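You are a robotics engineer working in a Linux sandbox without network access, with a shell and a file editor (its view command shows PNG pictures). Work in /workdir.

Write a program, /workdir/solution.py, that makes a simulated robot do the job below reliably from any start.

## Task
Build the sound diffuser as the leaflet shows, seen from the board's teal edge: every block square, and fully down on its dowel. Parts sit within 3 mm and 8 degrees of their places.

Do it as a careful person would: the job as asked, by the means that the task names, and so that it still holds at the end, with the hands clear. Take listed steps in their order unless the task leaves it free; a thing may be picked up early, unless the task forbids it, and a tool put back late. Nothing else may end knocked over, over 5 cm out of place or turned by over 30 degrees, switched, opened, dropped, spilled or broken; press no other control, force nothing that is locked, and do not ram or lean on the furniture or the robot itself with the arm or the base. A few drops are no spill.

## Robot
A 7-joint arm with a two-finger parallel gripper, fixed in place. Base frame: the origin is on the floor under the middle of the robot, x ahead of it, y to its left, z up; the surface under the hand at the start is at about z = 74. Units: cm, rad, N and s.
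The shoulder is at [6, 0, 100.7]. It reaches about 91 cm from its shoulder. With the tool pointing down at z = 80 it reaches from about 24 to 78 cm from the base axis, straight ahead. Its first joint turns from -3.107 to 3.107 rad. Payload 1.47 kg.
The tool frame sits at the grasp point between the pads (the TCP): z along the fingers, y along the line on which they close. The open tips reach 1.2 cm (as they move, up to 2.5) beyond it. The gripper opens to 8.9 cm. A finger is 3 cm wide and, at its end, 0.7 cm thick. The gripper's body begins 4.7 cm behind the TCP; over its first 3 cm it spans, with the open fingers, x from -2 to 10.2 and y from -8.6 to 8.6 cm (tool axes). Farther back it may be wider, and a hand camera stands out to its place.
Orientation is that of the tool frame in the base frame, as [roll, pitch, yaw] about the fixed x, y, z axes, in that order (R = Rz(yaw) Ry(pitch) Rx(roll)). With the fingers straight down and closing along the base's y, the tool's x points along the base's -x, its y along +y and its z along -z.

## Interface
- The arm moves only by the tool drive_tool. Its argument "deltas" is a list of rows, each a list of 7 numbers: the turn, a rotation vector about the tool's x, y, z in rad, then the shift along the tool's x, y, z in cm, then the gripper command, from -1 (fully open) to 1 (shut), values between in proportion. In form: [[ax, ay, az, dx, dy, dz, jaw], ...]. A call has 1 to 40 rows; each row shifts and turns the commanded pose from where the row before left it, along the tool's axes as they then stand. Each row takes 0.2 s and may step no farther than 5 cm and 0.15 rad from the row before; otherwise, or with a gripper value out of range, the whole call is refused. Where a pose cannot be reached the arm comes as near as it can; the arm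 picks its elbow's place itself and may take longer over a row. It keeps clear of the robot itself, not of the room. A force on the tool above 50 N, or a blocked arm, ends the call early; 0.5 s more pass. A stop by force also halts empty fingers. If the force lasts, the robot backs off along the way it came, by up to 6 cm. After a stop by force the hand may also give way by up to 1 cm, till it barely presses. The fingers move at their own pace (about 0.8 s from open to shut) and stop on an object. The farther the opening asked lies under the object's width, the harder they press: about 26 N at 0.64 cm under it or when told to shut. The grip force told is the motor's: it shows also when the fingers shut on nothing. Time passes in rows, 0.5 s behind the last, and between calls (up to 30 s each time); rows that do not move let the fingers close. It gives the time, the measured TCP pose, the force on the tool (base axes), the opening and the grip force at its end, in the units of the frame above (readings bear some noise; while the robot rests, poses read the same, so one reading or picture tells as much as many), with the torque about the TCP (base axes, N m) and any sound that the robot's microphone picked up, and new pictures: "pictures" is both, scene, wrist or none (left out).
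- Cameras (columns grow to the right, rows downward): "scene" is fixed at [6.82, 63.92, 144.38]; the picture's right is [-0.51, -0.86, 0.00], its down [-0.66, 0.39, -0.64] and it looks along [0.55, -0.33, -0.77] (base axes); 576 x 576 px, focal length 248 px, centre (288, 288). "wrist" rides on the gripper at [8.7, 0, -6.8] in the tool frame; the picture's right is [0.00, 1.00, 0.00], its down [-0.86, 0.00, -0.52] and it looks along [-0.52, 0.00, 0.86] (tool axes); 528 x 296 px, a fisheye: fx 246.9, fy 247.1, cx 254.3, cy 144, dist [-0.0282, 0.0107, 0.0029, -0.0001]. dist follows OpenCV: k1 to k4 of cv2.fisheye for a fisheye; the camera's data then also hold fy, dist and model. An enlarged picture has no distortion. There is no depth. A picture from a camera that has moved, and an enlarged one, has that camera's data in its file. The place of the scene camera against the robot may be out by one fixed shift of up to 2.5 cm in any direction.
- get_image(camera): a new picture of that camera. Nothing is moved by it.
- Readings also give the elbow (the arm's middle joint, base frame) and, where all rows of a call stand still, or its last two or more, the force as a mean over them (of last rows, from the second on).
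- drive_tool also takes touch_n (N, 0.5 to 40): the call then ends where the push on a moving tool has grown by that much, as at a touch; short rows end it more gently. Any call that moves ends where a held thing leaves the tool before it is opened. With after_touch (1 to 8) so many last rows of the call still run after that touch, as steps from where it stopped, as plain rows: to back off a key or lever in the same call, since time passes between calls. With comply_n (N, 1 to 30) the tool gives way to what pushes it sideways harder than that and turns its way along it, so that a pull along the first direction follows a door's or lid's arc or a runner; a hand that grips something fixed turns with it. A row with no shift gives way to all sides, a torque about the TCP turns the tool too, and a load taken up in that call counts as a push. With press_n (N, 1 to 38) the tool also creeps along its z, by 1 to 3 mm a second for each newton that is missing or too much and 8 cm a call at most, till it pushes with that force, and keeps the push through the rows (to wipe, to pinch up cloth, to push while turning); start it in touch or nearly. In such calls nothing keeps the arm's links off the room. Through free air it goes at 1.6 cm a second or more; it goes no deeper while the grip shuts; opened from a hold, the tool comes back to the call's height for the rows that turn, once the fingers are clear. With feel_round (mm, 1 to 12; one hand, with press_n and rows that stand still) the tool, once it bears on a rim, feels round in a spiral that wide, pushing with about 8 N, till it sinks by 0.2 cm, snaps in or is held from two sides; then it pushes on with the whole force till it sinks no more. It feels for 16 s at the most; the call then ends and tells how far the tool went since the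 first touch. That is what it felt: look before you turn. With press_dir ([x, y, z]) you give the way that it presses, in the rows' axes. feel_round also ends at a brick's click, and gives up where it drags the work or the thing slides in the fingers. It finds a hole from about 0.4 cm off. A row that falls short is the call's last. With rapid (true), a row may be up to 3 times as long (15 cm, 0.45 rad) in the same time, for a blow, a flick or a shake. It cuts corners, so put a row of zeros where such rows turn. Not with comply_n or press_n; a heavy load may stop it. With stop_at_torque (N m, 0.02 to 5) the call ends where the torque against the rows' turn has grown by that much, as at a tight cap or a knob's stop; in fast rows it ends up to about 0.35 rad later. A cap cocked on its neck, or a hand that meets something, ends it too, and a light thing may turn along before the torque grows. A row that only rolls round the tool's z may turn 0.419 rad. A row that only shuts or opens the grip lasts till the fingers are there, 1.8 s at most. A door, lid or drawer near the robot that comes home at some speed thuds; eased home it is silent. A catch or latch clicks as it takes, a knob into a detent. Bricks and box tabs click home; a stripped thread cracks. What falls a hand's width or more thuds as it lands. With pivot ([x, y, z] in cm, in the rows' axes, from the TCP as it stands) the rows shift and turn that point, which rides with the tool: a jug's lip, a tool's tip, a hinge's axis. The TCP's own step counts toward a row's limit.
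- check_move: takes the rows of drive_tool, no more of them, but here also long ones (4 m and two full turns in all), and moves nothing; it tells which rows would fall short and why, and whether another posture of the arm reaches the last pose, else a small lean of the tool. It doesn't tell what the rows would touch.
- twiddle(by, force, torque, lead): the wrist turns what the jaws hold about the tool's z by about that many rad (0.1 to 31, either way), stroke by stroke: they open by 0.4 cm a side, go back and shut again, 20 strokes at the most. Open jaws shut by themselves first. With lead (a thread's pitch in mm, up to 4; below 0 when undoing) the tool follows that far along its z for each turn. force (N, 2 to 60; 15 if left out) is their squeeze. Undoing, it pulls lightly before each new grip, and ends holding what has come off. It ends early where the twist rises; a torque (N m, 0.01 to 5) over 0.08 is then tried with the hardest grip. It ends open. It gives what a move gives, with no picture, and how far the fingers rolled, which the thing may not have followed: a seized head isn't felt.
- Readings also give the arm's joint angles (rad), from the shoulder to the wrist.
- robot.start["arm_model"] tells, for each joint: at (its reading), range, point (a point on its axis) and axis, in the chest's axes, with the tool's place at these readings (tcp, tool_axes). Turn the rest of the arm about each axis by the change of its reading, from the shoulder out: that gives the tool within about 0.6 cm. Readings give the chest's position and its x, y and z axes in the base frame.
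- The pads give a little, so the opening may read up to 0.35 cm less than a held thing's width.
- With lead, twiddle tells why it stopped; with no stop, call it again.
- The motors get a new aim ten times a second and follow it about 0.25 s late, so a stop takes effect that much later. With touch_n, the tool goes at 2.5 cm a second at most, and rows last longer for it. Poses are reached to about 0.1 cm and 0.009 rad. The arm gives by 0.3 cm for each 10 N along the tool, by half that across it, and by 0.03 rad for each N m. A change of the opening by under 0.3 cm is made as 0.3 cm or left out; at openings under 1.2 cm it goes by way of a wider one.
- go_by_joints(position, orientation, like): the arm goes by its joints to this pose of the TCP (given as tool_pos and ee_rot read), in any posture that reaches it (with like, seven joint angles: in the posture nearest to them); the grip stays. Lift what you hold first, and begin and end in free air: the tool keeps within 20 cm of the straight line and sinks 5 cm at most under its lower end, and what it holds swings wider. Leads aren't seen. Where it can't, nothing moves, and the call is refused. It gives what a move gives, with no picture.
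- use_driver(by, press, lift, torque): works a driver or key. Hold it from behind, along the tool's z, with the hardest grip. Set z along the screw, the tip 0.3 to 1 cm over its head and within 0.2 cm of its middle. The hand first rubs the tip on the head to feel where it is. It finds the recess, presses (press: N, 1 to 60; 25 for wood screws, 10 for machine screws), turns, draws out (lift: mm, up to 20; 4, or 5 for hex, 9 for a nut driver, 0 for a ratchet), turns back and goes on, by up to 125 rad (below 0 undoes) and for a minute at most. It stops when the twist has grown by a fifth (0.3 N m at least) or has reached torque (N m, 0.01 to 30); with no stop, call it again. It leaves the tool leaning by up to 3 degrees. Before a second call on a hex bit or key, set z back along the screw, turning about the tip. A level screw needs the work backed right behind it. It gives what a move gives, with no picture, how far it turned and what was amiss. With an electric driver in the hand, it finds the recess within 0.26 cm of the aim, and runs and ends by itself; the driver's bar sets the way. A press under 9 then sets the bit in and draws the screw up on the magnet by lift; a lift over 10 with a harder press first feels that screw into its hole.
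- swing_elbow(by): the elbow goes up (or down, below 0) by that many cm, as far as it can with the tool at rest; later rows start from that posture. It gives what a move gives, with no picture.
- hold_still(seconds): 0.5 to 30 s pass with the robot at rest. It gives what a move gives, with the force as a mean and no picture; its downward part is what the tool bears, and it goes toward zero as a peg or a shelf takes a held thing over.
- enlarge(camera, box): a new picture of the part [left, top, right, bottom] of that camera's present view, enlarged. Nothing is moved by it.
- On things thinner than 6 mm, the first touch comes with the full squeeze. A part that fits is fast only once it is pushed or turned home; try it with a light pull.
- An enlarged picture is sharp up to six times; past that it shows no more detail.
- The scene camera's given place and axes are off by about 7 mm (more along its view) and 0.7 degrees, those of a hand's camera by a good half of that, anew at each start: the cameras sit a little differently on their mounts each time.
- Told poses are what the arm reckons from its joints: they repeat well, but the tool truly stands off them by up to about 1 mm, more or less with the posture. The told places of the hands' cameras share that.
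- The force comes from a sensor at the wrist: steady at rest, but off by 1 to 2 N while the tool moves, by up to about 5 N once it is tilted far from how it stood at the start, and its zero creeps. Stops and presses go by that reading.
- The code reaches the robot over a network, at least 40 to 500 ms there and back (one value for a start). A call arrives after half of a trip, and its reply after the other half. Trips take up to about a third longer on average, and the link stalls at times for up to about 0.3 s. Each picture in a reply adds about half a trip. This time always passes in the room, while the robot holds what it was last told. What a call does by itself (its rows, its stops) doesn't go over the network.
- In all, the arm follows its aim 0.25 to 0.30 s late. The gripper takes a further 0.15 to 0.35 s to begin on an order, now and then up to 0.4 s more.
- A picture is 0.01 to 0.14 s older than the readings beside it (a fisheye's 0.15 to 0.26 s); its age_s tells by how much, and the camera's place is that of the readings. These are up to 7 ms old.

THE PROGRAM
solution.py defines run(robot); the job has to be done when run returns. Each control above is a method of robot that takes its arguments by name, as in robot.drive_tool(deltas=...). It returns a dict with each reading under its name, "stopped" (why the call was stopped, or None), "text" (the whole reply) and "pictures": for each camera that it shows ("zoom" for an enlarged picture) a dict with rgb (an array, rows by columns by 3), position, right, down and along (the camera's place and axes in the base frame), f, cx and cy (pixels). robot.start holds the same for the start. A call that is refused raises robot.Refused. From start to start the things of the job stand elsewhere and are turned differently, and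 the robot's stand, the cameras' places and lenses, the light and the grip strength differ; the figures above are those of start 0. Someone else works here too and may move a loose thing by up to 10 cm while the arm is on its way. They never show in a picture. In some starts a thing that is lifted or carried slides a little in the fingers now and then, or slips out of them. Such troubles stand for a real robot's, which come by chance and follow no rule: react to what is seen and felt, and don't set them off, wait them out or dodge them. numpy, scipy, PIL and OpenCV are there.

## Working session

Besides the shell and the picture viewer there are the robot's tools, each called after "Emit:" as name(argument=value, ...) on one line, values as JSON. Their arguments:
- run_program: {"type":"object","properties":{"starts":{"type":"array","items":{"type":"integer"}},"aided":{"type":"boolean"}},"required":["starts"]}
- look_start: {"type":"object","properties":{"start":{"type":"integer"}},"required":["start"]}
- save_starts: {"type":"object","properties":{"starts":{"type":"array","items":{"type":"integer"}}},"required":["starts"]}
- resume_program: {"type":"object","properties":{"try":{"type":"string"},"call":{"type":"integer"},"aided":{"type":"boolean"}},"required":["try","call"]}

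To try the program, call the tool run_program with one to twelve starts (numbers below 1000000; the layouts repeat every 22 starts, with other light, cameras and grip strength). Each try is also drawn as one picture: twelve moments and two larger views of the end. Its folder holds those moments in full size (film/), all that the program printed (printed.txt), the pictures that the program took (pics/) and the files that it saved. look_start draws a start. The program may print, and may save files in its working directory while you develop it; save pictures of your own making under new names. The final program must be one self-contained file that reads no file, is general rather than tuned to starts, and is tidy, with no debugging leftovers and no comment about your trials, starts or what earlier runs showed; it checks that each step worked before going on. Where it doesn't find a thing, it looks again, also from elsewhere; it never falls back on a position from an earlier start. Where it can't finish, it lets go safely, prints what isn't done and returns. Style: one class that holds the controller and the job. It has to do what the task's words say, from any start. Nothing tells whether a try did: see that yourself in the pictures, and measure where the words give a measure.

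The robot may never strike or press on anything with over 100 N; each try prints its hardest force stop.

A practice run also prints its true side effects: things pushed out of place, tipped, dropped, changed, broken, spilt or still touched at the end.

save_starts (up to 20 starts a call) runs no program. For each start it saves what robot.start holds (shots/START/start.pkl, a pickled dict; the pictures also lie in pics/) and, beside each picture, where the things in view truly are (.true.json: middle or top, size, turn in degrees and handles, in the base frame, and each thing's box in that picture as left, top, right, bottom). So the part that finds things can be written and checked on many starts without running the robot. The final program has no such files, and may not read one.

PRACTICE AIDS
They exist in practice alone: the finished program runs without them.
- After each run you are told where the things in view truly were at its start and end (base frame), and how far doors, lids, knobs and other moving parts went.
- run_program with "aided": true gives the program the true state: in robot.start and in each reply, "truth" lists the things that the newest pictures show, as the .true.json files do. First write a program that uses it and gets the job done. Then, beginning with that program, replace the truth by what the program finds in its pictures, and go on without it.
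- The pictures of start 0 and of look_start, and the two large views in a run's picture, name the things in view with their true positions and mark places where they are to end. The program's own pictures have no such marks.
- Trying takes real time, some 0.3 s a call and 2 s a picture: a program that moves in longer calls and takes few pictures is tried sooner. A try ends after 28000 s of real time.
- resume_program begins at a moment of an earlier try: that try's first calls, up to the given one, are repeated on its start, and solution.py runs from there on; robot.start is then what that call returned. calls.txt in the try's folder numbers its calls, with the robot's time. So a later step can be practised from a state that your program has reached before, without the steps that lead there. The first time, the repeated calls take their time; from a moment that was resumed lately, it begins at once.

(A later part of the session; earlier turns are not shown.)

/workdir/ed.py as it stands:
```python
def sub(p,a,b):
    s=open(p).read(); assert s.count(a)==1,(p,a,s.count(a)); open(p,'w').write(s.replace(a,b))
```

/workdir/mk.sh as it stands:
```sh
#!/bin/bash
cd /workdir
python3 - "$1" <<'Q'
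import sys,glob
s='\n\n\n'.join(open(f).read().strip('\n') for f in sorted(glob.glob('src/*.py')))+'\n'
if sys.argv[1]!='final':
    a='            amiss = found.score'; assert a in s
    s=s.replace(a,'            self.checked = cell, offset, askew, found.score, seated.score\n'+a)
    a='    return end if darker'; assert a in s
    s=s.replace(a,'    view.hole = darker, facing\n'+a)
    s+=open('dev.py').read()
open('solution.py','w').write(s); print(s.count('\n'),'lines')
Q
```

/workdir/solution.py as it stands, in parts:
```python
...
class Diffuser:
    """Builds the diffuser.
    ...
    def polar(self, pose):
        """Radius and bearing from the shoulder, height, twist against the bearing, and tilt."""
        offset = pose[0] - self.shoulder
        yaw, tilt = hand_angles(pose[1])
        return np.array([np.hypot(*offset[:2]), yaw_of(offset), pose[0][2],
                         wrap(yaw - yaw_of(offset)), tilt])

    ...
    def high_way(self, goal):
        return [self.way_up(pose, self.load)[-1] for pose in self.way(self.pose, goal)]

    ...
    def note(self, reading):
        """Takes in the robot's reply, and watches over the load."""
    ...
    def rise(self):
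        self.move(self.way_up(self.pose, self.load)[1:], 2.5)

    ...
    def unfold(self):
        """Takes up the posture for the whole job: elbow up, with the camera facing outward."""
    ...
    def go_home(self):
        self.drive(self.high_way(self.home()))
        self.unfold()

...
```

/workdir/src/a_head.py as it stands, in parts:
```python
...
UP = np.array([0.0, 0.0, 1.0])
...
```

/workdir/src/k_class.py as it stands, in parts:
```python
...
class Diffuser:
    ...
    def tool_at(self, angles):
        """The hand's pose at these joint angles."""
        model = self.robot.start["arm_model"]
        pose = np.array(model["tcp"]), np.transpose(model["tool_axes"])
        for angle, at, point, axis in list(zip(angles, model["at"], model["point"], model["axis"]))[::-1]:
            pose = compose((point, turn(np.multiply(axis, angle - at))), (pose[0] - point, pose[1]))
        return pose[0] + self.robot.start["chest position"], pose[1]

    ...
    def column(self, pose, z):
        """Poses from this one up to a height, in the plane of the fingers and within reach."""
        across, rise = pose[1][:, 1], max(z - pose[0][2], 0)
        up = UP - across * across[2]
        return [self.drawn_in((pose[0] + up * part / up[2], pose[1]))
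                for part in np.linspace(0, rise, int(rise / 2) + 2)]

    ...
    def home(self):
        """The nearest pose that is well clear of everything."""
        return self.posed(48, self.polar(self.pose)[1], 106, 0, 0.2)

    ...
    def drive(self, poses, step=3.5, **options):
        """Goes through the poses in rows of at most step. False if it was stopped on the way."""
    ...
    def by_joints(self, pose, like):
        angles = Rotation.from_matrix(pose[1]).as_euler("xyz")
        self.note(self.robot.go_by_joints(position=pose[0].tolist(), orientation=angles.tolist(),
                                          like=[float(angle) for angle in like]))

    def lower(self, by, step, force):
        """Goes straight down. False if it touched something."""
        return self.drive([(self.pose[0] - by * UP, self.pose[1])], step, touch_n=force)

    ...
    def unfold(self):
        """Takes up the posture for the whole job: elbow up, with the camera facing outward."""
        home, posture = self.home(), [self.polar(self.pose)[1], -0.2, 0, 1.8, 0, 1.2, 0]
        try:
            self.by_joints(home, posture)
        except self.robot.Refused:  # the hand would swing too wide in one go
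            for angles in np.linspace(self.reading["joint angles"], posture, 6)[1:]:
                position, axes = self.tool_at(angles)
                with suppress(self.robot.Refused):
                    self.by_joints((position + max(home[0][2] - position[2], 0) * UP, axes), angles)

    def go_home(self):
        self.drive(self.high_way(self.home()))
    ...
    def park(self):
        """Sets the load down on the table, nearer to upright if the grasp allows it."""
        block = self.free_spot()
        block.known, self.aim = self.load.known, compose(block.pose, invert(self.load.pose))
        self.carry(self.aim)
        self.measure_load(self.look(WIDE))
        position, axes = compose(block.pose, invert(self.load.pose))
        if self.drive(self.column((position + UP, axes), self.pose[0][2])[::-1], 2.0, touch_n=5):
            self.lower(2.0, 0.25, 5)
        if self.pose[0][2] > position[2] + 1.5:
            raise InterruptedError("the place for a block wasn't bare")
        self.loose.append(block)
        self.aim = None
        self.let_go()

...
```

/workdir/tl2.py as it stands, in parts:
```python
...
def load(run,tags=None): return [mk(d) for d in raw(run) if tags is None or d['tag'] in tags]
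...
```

Emit:
resume_program(try="024_start204", call=550)

```text
start 204: the program ran to its end; ended at 1075 s after 13 calls; force stops 0; side effects: df low2 is still touched; picture: runs/027_start204/film.png
truly, at the start (base frame, cm): medium diffuser block middle [18.6, 40.7, 77.8], turned 66.0 degrees; short diffuser block middle [39.1, 57.4, 75.3], turned -130.0 degrees; tall diffuser block middle [53.1, 48.7, 79.1], turned 68.0 degrees; low diffuser block middle [64.8, -6.7, 76.5], turned -121.0 degrees; medium diffuser block middle [35.2, 49.4, 77.8], turned -26.0 degrees; low diffuser block middle [81.4, -1.8, 76.5], turned -152.0 degrees; tall diffuser block middle [49.4, 11.9, 79.1], turned 73.0 degrees; medium diffuser block middle [63.2, 8.8, 77.8], turned 130.0 degrees; short diffuser block middle [88.3, 10.5, 75.3], turned 114.0 degrees; medium diffuser block middle [40.0, 67.4, 77.8], turned 72.0 degrees; low diffuser block middle [89.9, 1.6, 76.5], turned 157.0 degrees; short diffuser block middle [30.7, 32.2, 75.3], turned 52.0 degrees; tall diffuser block middle [40.7, 19.3, 79.1], turned 173.0 degrees; tall diffuser block middle [12.8, 49.3, 79.1], turned 170.0 degrees; low diffuser block middle [45.6, 45.4, 76.5], turned 88.0 degrees; short diffuser block middle [28.6, 43.3, 75.3], turned 65.0 degrees
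truly, at the end (base frame, cm): medium diffuser block middle [18.6, 40.7, 77.8], turned 66.0 degrees; short diffuser block middle [64.1, 25.3, 76.8], turned -45.0 degrees; tall diffuser block middle [53.1, 48.7, 79.1], turned 68.0 degrees; low diffuser block middle [64.0, 31.2, 78.0], turned -45.0 degrees; medium diffuser block middle [35.2, 49.4, 77.8], turned -26.0 degrees; low diffuser block middle [49.4, 28.3, 78.0], turned -135.0 degrees; tall diffuser block middle [49.4, 11.9, 79.1], turned 73.0 degrees; medium diffuser block middle [63.2, 8.8, 77.8], turned 130.0 degrees; short diffuser block middle [52.3, 25.3, 76.8], turned 45.0 degrees; medium diffuser block middle [40.0, 67.4, 77.8], turned 72.0 degrees; low diffuser block middle [50.8, -3.3, 102.2], turned -93.0 degrees; short diffuser block middle [58.2, 37.1, 76.8], turned 45.0 degrees; tall diffuser block middle [40.7, 19.3, 79.1], turned 173.0 degrees; tall diffuser block middle [12.8, 49.3, 79.1], turned 170.0 degrees; low diffuser block middle [55.2, 28.3, 78.0], turned -45.0 degrees; short diffuser block middle [58.2, 25.3, 76.8], turned 45.0 degrees
[-0.738, 0.62, 1.22, 1.276, 2.473, -1.442, -2.681]
refused [-0.07 -0.2   0.    1.8   0.    1.2   0.  ] [ 48.    -0.07 106.     0.     0.2 ] it found no way there; nothing moved
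ok [-0.65  0.52  1.07  1.34  2.16 -1.11 -2.35] [ 57.71  -0.14 108.55  -0.18   0.66] [-0.65  0.51  1.05  1.35  2.17 -1.1  -2.35] None
refused [-0.07 -0.2   0.    1.8   0.    1.2   0.  ] [ 48.    -0.07 106.     0.     0.2 ] it found no way there; nothing moved
ok [-0.57  0.42  0.92  1.41  1.85 -0.78 -2.01] [ 65.43  -0.15 116.21  -0.21   1.08] [-0.57  0.42  0.92  1.4   1.86 -0.79 -2.02] None
refused [-0.07 -0.2   0.    1.8   0.    1.2   0.  ] [ 48.    -0.07 106.     0.     0.2 ] it found no way there; nothing moved
ok [-0.49  0.31  0.76  1.47  1.55 -0.45 -1.68] [ 69.53  -0.09 124.85  -0.09   1.37] [-0.54  0.33  0.84  1.46  1.54 -0.48 -1.7 ] None
refused [-0.07 -0.2   0.    1.8   0.    1.2   0.  ] [ 48.    -0.07 106.     0.     0.2 ] it found no way there; nothing moved
ok [-0.4   0.21  0.61  1.54  1.24 -0.12 -1.34] [ 70.4    0.   130.28   0.09   1.46] [-0.41  0.21  0.62  1.53  1.25 -0.12 -1.35] None
refused [-0.07 -0.2   0.    1.8   0.    1.2   0.  ] [ 48.    -0.07 106.     0.     0.2 ] it found no way there; nothing moved
ok [-0.32  0.11  0.46  1.6   0.93  0.21 -1.01] [ 68.77   0.09 130.56   0.23   1.33] [-0.33  0.11  0.47  1.61  0.91  0.2  -0.99] None
ok [-0.07 -0.2   0.    1.8   0.    1.2   0.  ] [ 47.9   -0.07 105.98   0.     0.2 ] [-0.08 -0.16  0.    2.01  0.    1.1  -0.  ] None
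```

```bash
cd /workdir && export OMP_NUM_THREADS=1 && python3 - <<'Q'
from ed import sub
p='src/k_class.py'
sub(p,'''        try:
            self.by_joints(home, posture)
        except self.robot.Refused:  # the hand would swing too wide in one go
            for angles in np.linspace(self.reading["joint angles"], posture, 6)[1:]:
                position, axes = self.tool_at(angles)
                with suppress(self.robot.Refused):
                    self.by_joints((position + max(home[0][2] - position[2], 0) * UP, axes), angles)
''','''        for stage in np.linspace(self.reading["joint angles"], posture, 11)[1:]:
            with suppress(self.robot.Refused):
                return self.by_joints(home, posture)
            position, axes = self.tool_at(stage)  # in one go, the hand would swing too wide
            with suppress(self.robot.Refused):
                self.by_joints((position + max(home[0][2] - position[2], 0) * UP, axes), stage)
''')
sub(p,'''        if self.drive(self.column((position + UP, axes), self.pose[0][2])[::-1], 2.0, touch_n=5):
            self.lower(2.0, 0.25, 5)
''','''        for _ in range(2):  # a sway of the arm can feel like a touch
            if self.drive(self.column((position + UP, axes), self.pose[0][2])[::-1], 2.0, touch_n=5):
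                self.lower(2.0, 0.25, 5)
                break
''')
Q
python3 - <<'Q'
import pickle,numpy as np
Q=pickle.load(open('/workdir/tmp/unf.pkl','rb'))
F=[q for q in Q if q[2]>2 and (abs(q[0][4])>1.57 or abs(q[0][2])>1.2)]
for q in F: print(np.round(q[0],2).tolist())
Q
grep -n "joint angles" runs/024_start204/calls.txt | head -3; sed -n 540,560p runs/024_start204/calls.txt | cut -c1-200
```

```text
[-1.73, 0.34, 2.12, 1.99, -0.36, 1.15, 0.27]
[-1.42, 0.63, 1.97, 1.96, -0.67, 1.3, 0.5]
[-1.65, 0.36, 2.09, 1.99, -0.38, 1.16, 0.28]
[-1.43, 0.64, 1.98, 1.96, -0.68, 1.3, 0.5]
[-1.92, 0.3, 2.16, 1.98, -0.3, 1.14, 0.22]
[-1.53, 0.44, 2.02, 1.97, -0.47, 1.2, 0.35]
[-1.44, 0.65, 1.98, 1.97, -0.69, 1.3, 0.51]
[-1.66, 0.35, 2.09, 1.98, -0.37, 1.16, 0.27]
[-1.7, 0.34, 2.12, 2.0, -0.34, 1.14, 0.26]
[-1.72, 0.33, 2.14, 2.0, -0.34, 1.14, 0.25]
[-1.42, 0.64, 1.97, 1.96, -0.68, 1.31, 0.5]
[-1.91, 0.31, 2.16, 1.99, -0.31, 1.14, 0.24]
[-1.62, 0.38, 2.07, 1.99, -0.4, 1.16, 0.3]
[1.4, 0.48, -0.86, 1.26, -2.73, -1.36, 2.85]
[-1.69, -0.59, 1.96, 1.28, -2.52, -1.42, 2.71]
[2.22, 0.36, -2.11, 2.0, 0.38, 1.15, -0.29]
[1.4, 0.49, -0.87, 1.26, -2.71, -1.36, 2.84]
[2.51, 0.39, -2.08, 1.99, 0.41, 1.16, -0.3]
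[2.61, 0.5, -2.0, 1.98, 0.54, 1.22, -0.4]
[2.92, 0.53, -1.99, 1.97, 0.56, 1.24, -0.42]
[1.3, 0.41, -2.05, 1.98, 0.43, 1.18, -0.32]
[-1.8, 0.35, 2.12, 1.99, -0.35, 1.15, 0.27]
[2.64, 0.48, -2.0, 1.97, 0.51, 1.21, -0.38]
[1.39, 0.49, -0.85, 1.25, -2.72, -1.37, 2.85]
[-0.87, 0.4, 2.05, 1.98, -0.43, 1.18, 0.32]
[2.65, 0.48, -2.01, 1.98, 0.51, 1.21, -0.39]
[-0.88, 0.48, 2.0, 1.97, -0.52, 1.22, 0.38]
[1.33, 0.71, -1.4, 1.3, -2.34, -1.5, 2.6]
[2.44, 0.44, -2.04, 1.99, 0.46, 1.19, -0.35]
[1.49, 0.49, -0.86, 1.25, -2.72, -1.37, 2.85]
[-0.36, 0.53, 1.99, 1.97, -0.57, 1.24, 0.42]
[2.88, 0.5, -2.01, 1.98, 0.53, 1.21, -0.4]
[-0.4, 1.0, 2.03, 1.92, -1.0, 1.58, 0.71]
[2.71, 0.2, -2.49, 2.0, 0.14, 1.11, -0.11]
[-1.09, 0.4, 2.06, 1.99, -0.42, 1.17, 0.32]
[-0.39, 1.03, 2.04, 1.91, -1.03, 1.61, 0.72]
[0.12, 0.62, 1.22, 1.27, 2.48, -1.44, -2.69]
[-1.08, -0.61, 1.91, 1.29, -2.48, -1.43, 2.69]
[1.01, 0.83, -1.59, 1.34, -2.17, -1.58, 2.5]
[2.72, 0.43, -2.04, 1.98, 0.45, 1.18, -0.34]
[-0.81, 0.35, 2.1, 1.99, -0.37, 1.15, 0.28]
[-0.72, 0.28, 2.22, 2.0, -0.27, 1.13, 0.2]
[-1.33, 0.18, 2.68, 2.0, -0.1, 1.1, 0.07]
[-0.08, 0.62, 1.97, 1.96, -0.66, 1.3, 0.48]
540 1038.3 s hold_still
541 1038.5 s enlarge
542 1043.3 s drive_tool
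543 1044.7 s hold_still
544 1044.9 s enlarge
545 1048.0 s drive_tool
546 1050.5 s drive_tool
547 1056.3 s drive_tool
548 1057.7 s hold_still
549 1057.9 s enlarge
550 1059.5 s drive_tool
551 1060.9 s hold_still
552 1063.0 s drive_tool
553 1066.3 s drive_tool
554 1067.9 s drive_tool
555 1069.3 s drive_tool
556 1071.5 s drive_tool
557 1072.8 s hold_still
558 1073.1 s get_image
559 1075.2 s drive_tool
560 1078.2 s drive_tool
```

```bash
cd /workdir && ./mk.sh final && cat >> solution.py <<'Q'
np.set_printoptions(suppress=True,precision=2,linewidth=200)
def run(robot):
    s=robot.start; j=Diffuser.__new__(Diffuser); j.robot=robot; j.load=None; j.shoulder=np.array([6,0,100.7]); j.note(s)
    j.loose=[]; j.built={}; j.leaflet=None; j.opening=0.0
    old=j.by_joints; log=[]
    def bj(p,l):
        try: old(p,l); log.append(j.polar(j.pose)[[0,2]].round().tolist())
        except robot.Refused as e: log.append('x'); raise
    j.by_joints=bj
    j.unfold()
    for F in ([1.4, 0.48, -0.86, 1.26, -2.73, -1.36, 2.85],[-1.69, -0.59, 1.96, 1.28, -2.52, -1.42, 2.71],[1.33, 0.71, -1.4, 1.3, -2.34, -1.5, 2.6],[0.12, 0.62, 1.22, 1.27, 2.48, -1.44, -2.69],
              [1.01, 0.83, -1.59, 1.34, -2.17, -1.58, 2.5],[-0.39, 1.03, 2.04, 1.91, -1.03, 1.61, 0.72],[-0.738, 0.62, 1.22, 1.276, 2.473, -1.442, -2.681],[-1.5,0.32,1.81,1.81,2.47,-0.8,-2.56],[1.5,-0.6,-1.92,1.28,2.5,-1.42,-2.7],[0.3,0.4,0.1,1.25,3.0,-1.3,3.0],[0.3,0.4,0.1,1.25,3.0,-1.3,-3.0]):
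        for st in np.linspace(j.reading['joint angles'],F,13)[1:]:
            p,a=j.tool_at(st)
            with suppress(robot.Refused): old((p+max(106-p[2],0)*UP,a),st)
        j.drive(j.high_way(j.home()))
        q=np.array(j.reading['joint angles']); log.clear(); t=j.reading['time']
        j.unfold()
        print(q,'->',np.array(j.reading['joint angles']),round(j.reading['time']-t),log)
Q
```

```text
1523 lines
```

Emit:
resume_program(try="024_start204", call=1)

```text
start 204: the program ran to its end; ended at 256 s after 155 calls; force stops 0; side effects: none; picture: runs/028_start204/film.png
truly, at the start (base frame, cm): medium diffuser block middle [18.6, 40.7, 77.8], turned 66.0 degrees; short diffuser block middle [39.1, 57.4, 75.3], turned -130.0 degrees; tall diffuser block middle [53.1, 48.7, 79.1], turned 68.0 degrees; low diffuser block middle [64.8, -6.7, 76.5], turned -121.0 degrees; medium diffuser block middle [35.2, 49.4, 77.8], turned -26.0 degrees; low diffuser block middle [81.4, -1.8, 76.5], turned -152.0 degrees; tall diffuser block middle [49.4, 11.9, 79.1], turned 73.0 degrees; medium diffuser block middle [63.2, 8.8, 77.8], turned 130.0 degrees; short diffuser block middle [88.3, 10.5, 75.3], turned 114.0 degrees; medium diffuser block middle [40.0, 67.4, 77.8], turned 72.0 degrees; low diffuser block middle [89.9, 1.6, 76.5], turned 157.0 degrees; short diffuser block middle [30.7, 32.2, 75.3], turned 52.0 degrees; tall diffuser block middle [40.7, 19.3, 79.1], turned 173.0 degrees; tall diffuser block middle [12.8, 49.3, 79.1], turned 170.0 degrees; low diffuser block middle [45.6, 45.4, 76.5], turned 88.0 degrees; short diffuser block middle [28.6, 43.3, 75.3], turned 65.0 degrees
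truly, at the end (base frame, cm): medium diffuser block middle [18.6, 40.7, 77.8], turned 66.0 degrees; short diffuser block middle [39.1, 57.4, 75.3], turned -130.0 degrees; tall diffuser block middle [53.1, 48.7, 79.1], turned 68.0 degrees; low diffuser block middle [64.8, -6.7, 76.5], turned -121.0 degrees; medium diffuser block middle [35.2, 49.4, 77.8], turned -26.0 degrees; low diffuser block middle [81.4, -1.8, 76.5], turned -152.0 degrees; tall diffuser block middle [49.4, 11.9, 79.1], turned 73.0 degrees; medium diffuser block middle [63.2, 8.8, 77.8], turned 130.0 degrees; short diffuser block middle [88.3, 10.5, 75.3], turned 114.0 degrees; medium diffuser block middle [40.0, 67.4, 77.8], turned 72.0 degrees; low diffuser block middle [89.9, 1.6, 76.5], turned 157.0 degrees; short diffuser block middle [30.7, 32.2, 75.3], turned 52.0 degrees; tall diffuser block middle [40.7, 19.3, 79.1], turned 173.0 degrees; tall diffuser block middle [12.8, 49.3, 79.1], turned 170.0 degrees; low diffuser block middle [45.6, 45.4, 76.5], turned 88.0 degrees; short diffuser block middle [28.6, 43.3, 75.3], turned 65.0 degrees
[ 1.42  0.51 -0.91  1.25 -2.69 -1.37  2.83] -> [ 0.78 -0.16  0.08  2.    0.02  1.1  -0.01] 6 [[48.0, 106.0]]
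[-1.69 -0.59  1.96  1.28 -2.52 -1.42  2.71] -> [ 0.79 -0.16 -0.01  2.   -0.    1.09 -0.  ] 6 [[48.0, 106.0]]
[ 1.33  0.7  -1.38  1.3  -2.36 -1.49  2.61] -> [ 0.64 -0.15 -0.03  2.   -0.01  1.1   0.  ] 6 [[48.0, 106.0]]
[ 0.1   0.63  1.24  1.28  2.46 -1.44 -2.68] -> [ 0.74 -0.16  0.04  2.01  0.01  1.09 -0.  ] 5 [[48.0, 106.0]]
[ 1.02  0.81 -1.57  1.34 -2.2  -1.56  2.51] -> [ 0.27 -0.16 -0.01  2.   -0.    1.1   0.  ] 6 [[48.0, 106.0]]
[-0.42  0.98  2.02  1.92 -0.98  1.57  0.7 ] -> [ 0.95 -0.15  0.03  2.    0.    1.1   0.  ] 3 [[48.0, 106.0]]
[-0.74  0.62  1.22  1.28  2.48 -1.44 -2.68] -> [-0.09 -0.16  0.02  2.    0.    1.09  0.  ] 4 [[48.0, 106.0]]
[-0.75  0.7   1.37  1.3   2.36 -1.49 -2.61] -> [-0.07 -0.16  0.03  2.    0.01  1.1  -0.01] 5 [[48.0, 106.0]]
[ 1.48 -0.67 -1.82  1.29  2.4  -1.47 -2.64] -> [-0.88 -0.16 -0.07  2.   -0.01  1.1   0.01] 6 [[48.0, 106.0]]
[ 0.19  0.41  0.17  1.2   3.08 -1.34  3.04] -> [ 0.27 -0.16  0.03  2.    0.01  1.1  -0.01] 6 [[48.0, 106.0]]
[ 0.17  0.4   0.22  1.23  3.05 -1.32 -3.08] -> [ 0.36 -0.16 -0.04  2.   -0.01  1.09  0.01] 6 [[48.0, 106.0]]
```

```bash
cd /workdir && python3 - <<'Q'
s=open('solution.py').read()
s=s.replace("    j.unfold()\n    for F","    j.rise(); j.go_home(); print(log)\n    for F").replace("round(j.reading['time']-t),log)","round(j.reading['time']-t),j.reading['width'],log)")
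open('solution.py','w').write(s)
Q
```

```text
(no output)
```

Emit:
resume_program(try="024_start204", call=550)

```text
start 204: the program ran to its end; ended at 1346 s after 211 calls; force stops 0; side effects: none; picture: runs/029_start204/film.png
truly, at the start (base frame, cm): medium diffuser block middle [18.6, 40.7, 77.8], turned 66.0 degrees; short diffuser block middle [39.1, 57.4, 75.3], turned -130.0 degrees; tall diffuser block middle [53.1, 48.7, 79.1], turned 68.0 degrees; low diffuser block middle [64.8, -6.7, 76.5], turned -121.0 degrees; medium diffuser block middle [35.2, 49.4, 77.8], turned -26.0 degrees; low diffuser block middle [81.4, -1.8, 76.5], turned -152.0 degrees; tall diffuser block middle [49.4, 11.9, 79.1], turned 73.0 degrees; medium diffuser block middle [63.2, 8.8, 77.8], turned 130.0 degrees; short diffuser block middle [88.3, 10.5, 75.3], turned 114.0 degrees; medium diffuser block middle [40.0, 67.4, 77.8], turned 72.0 degrees; low diffuser block middle [89.9, 1.6, 76.5], turned 157.0 degrees; short diffuser block middle [30.7, 32.2, 75.3], turned 52.0 degrees; tall diffuser block middle [40.7, 19.3, 79.1], turned 173.0 degrees; tall diffuser block middle [12.8, 49.3, 79.1], turned 170.0 degrees; low diffuser block middle [45.6, 45.4, 76.5], turned 88.0 degrees; short diffuser block middle [28.6, 43.3, 75.3], turned 65.0 degrees
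truly, at the end (base frame, cm): medium diffuser block middle [18.6, 40.7, 77.8], turned 66.0 degrees; short diffuser block middle [64.1, 25.3, 76.8], turned -45.0 degrees; tall diffuser block middle [53.1, 48.7, 79.1], turned 68.0 degrees; low diffuser block middle [64.0, 31.2, 78.0], turned -45.0 degrees; medium diffuser block middle [35.2, 49.4, 77.8], turned -26.0 degrees; low diffuser block middle [49.4, 28.3, 78.0], turned -135.0 degrees; tall diffuser block middle [49.4, 11.9, 79.1], turned 73.0 degrees; medium diffuser block middle [63.2, 8.8, 77.8], turned 130.0 degrees; short diffuser block middle [52.3, 25.3, 76.8], turned 45.0 degrees; medium diffuser block middle [32.2, 71.8, 76.0], turned 86.0 degrees; low diffuser block middle [40.2, 64.0, 76.0], turned -149.0 degrees; short diffuser block middle [58.2, 37.1, 76.8], turned 45.0 degrees; tall diffuser block middle [40.7, 19.3, 79.1], turned 173.0 degrees; tall diffuser block middle [12.8, 49.3, 79.1], turned 170.0 degrees; low diffuser block middle [55.2, 28.3, 78.0], turned -45.0 degrees; short diffuser block middle [58.2, 25.3, 76.8], turned 45.0 degrees
['x', [56.0, 107.0], 'x', [63.0, 113.0], 'x', [68.0, 120.0], 'x', [70.0, 126.0], 'x', [70.0, 130.0], 'x', [69.0, 131.0], [48.0, 106.0]]
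[ 1.42  0.5  -0.91  1.26 -2.69 -1.37  2.83] -> [ 0.9  -0.16 -0.03  2.   -0.01  1.1   0.  ] 12 4.0 ['x', [55.0, 108.0], 'x', [62.0, 114.0], 'x', [66.0, 121.0], 'x', [69.0, 128.0], 'x', [69.0, 133.0], 'x', [68.0, 133.0], [48.0, 106.0]]
[-1.69 -0.61  1.93  1.28 -2.49 -1.43  2.7 ] -> [ 0.79 -0.16 -0.    2.01 -0.    1.09 -0.  ] 11 4.0 ['x', [55.0, 112.0], 'x', [61.0, 121.0], 'x', [63.0, 132.0], 'x', [61.0, 143.0], 'x', [58.0, 150.0], [48.0, 106.0]]
[ 1.33  0.71 -1.41  1.31 -2.33 -1.5   2.59] -> [ 0.61 -0.15 -0.01  2.    0.    1.1   0.  ] 11 4.0 ['x', [56.0, 107.0], 'x', [63.0, 112.0], 'x', [68.0, 118.0], 'x', [71.0, 124.0], 'x', [71.0, 128.0], [48.0, 106.0]]
[ 0.1   0.63  1.26  1.29  2.45 -1.44 -2.67] -> [ 0.79 -0.16  0.    2.01  0.    1.09 -0.  ] 10 0.0 ['x', [56.0, 107.0], 'x', [63.0, 112.0], 'x', [68.0, 119.0], 'x', [70.0, 126.0], 'x', [70.0, 130.0], [48.0, 106.0]]
[ 1.    0.82 -1.56  1.32 -2.19 -1.58  2.52] -> [ 0.31 -0.16 -0.05  2.   -0.01  1.09  0.  ] 6 0.0 [[48.0, 106.0]]
[-0.42  0.98  2.02  1.92 -0.98  1.57  0.7 ] -> [ 0.94 -0.15  0.04  2.    0.01  1.1  -0.01] 3 0.0 [[48.0, 106.0]]
[-0.74  0.62  1.22  1.28  2.48 -1.44 -2.69] -> [-0.07 -0.16 -0.    2.    0.    1.09  0.  ] 5 0.0 [[48.0, 106.0]]
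[-0.75  0.69  1.37  1.3   2.36 -1.48 -2.62] -> [-0.04 -0.16  0.01  2.    0.    1.1  -0.  ] 5 0.0 [[48.0, 106.0]]
[ 1.49 -0.67 -1.81  1.29  2.4  -1.47 -2.63] -> [-0.88 -0.16 -0.07  2.   -0.01  1.09  0.01] 6 0.0 [[48.0, 106.0]]
[ 0.19  0.41  0.17  1.21  3.07 -1.34  3.06] -> [ 0.28 -0.15  0.02  2.    0.01  1.1  -0.01] 6 0.0 [[48.0, 106.0]]
[ 0.15  0.39  0.25  1.24  3.02 -1.32 -3.06] -> [ 0.35 -0.16 -0.03  2.   -0.    1.1   0.  ] 5 0.0 [[48.0, 106.0]]
```

```bash
cd /workdir && export OMP_NUM_THREADS=1 && ./mk.sh final && awk 'length>110' solution.py; python3 -m pyflakes solution.py 2>&1 | head; python3 -c "import solution" && diff final_024.py solution.py; cp solution.py final_030.py
```

```text
1523 lines
python3.13: No module named pyflakes
760a761,768
>     def tool_at(self, angles):
>         """The hand's pose at these joint angles."""
>         model = self.robot.start["arm_model"]
>         pose = np.array(model["tcp"]), np.transpose(model["tool_axes"])
>         for angle, at, point, axis in list(zip(angles, model["at"], model["point"], model["axis"]))[::-1]:
>             pose = compose((point, turn(np.multiply(axis, angle - at))), (pose[0] - point, pose[1]))
>         return pose[0] + self.robot.start["chest position"], pose[1]
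> 
956,957c964,970
<         with suppress(self.robot.Refused):  # the job can also be done from the present posture
<             self.by_joints(self.home(), [self.polar(self.pose)[1], 0, 0, 2.0, 0, 1.0, 0])
---
>         home, posture = self.home(), [self.polar(self.pose)[1], -0.2, 0, 1.8, 0, 1.2, 0]
>         for stage in np.linspace(self.reading["joint angles"], posture, 11)[1:]:
>             with suppress(self.robot.Refused):
>                 return self.by_joints(home, posture)
>             position, axes = self.tool_at(stage)  # in one go, the hand would swing too wide
>             with suppress(self.robot.Refused):
>                 self.by_joints((position + max(home[0][2] - position[2], 0) * UP, axes), stage)
1351,1352c1364,1367
<         if self.drive(self.column((position + UP, axes), self.pose[0][2])[::-1], 2.0, touch_n=5):
<             self.lower(2.0, 0.25, 5)
---
>         for _ in range(2):  # a sway of the arm can feel like a touch
>             if self.drive(self.column((position + UP, axes), self.pose[0][2])[::-1], 2.0, touch_n=5):
>                 self.lower(2.0, 0.25, 5)
>                 break
```

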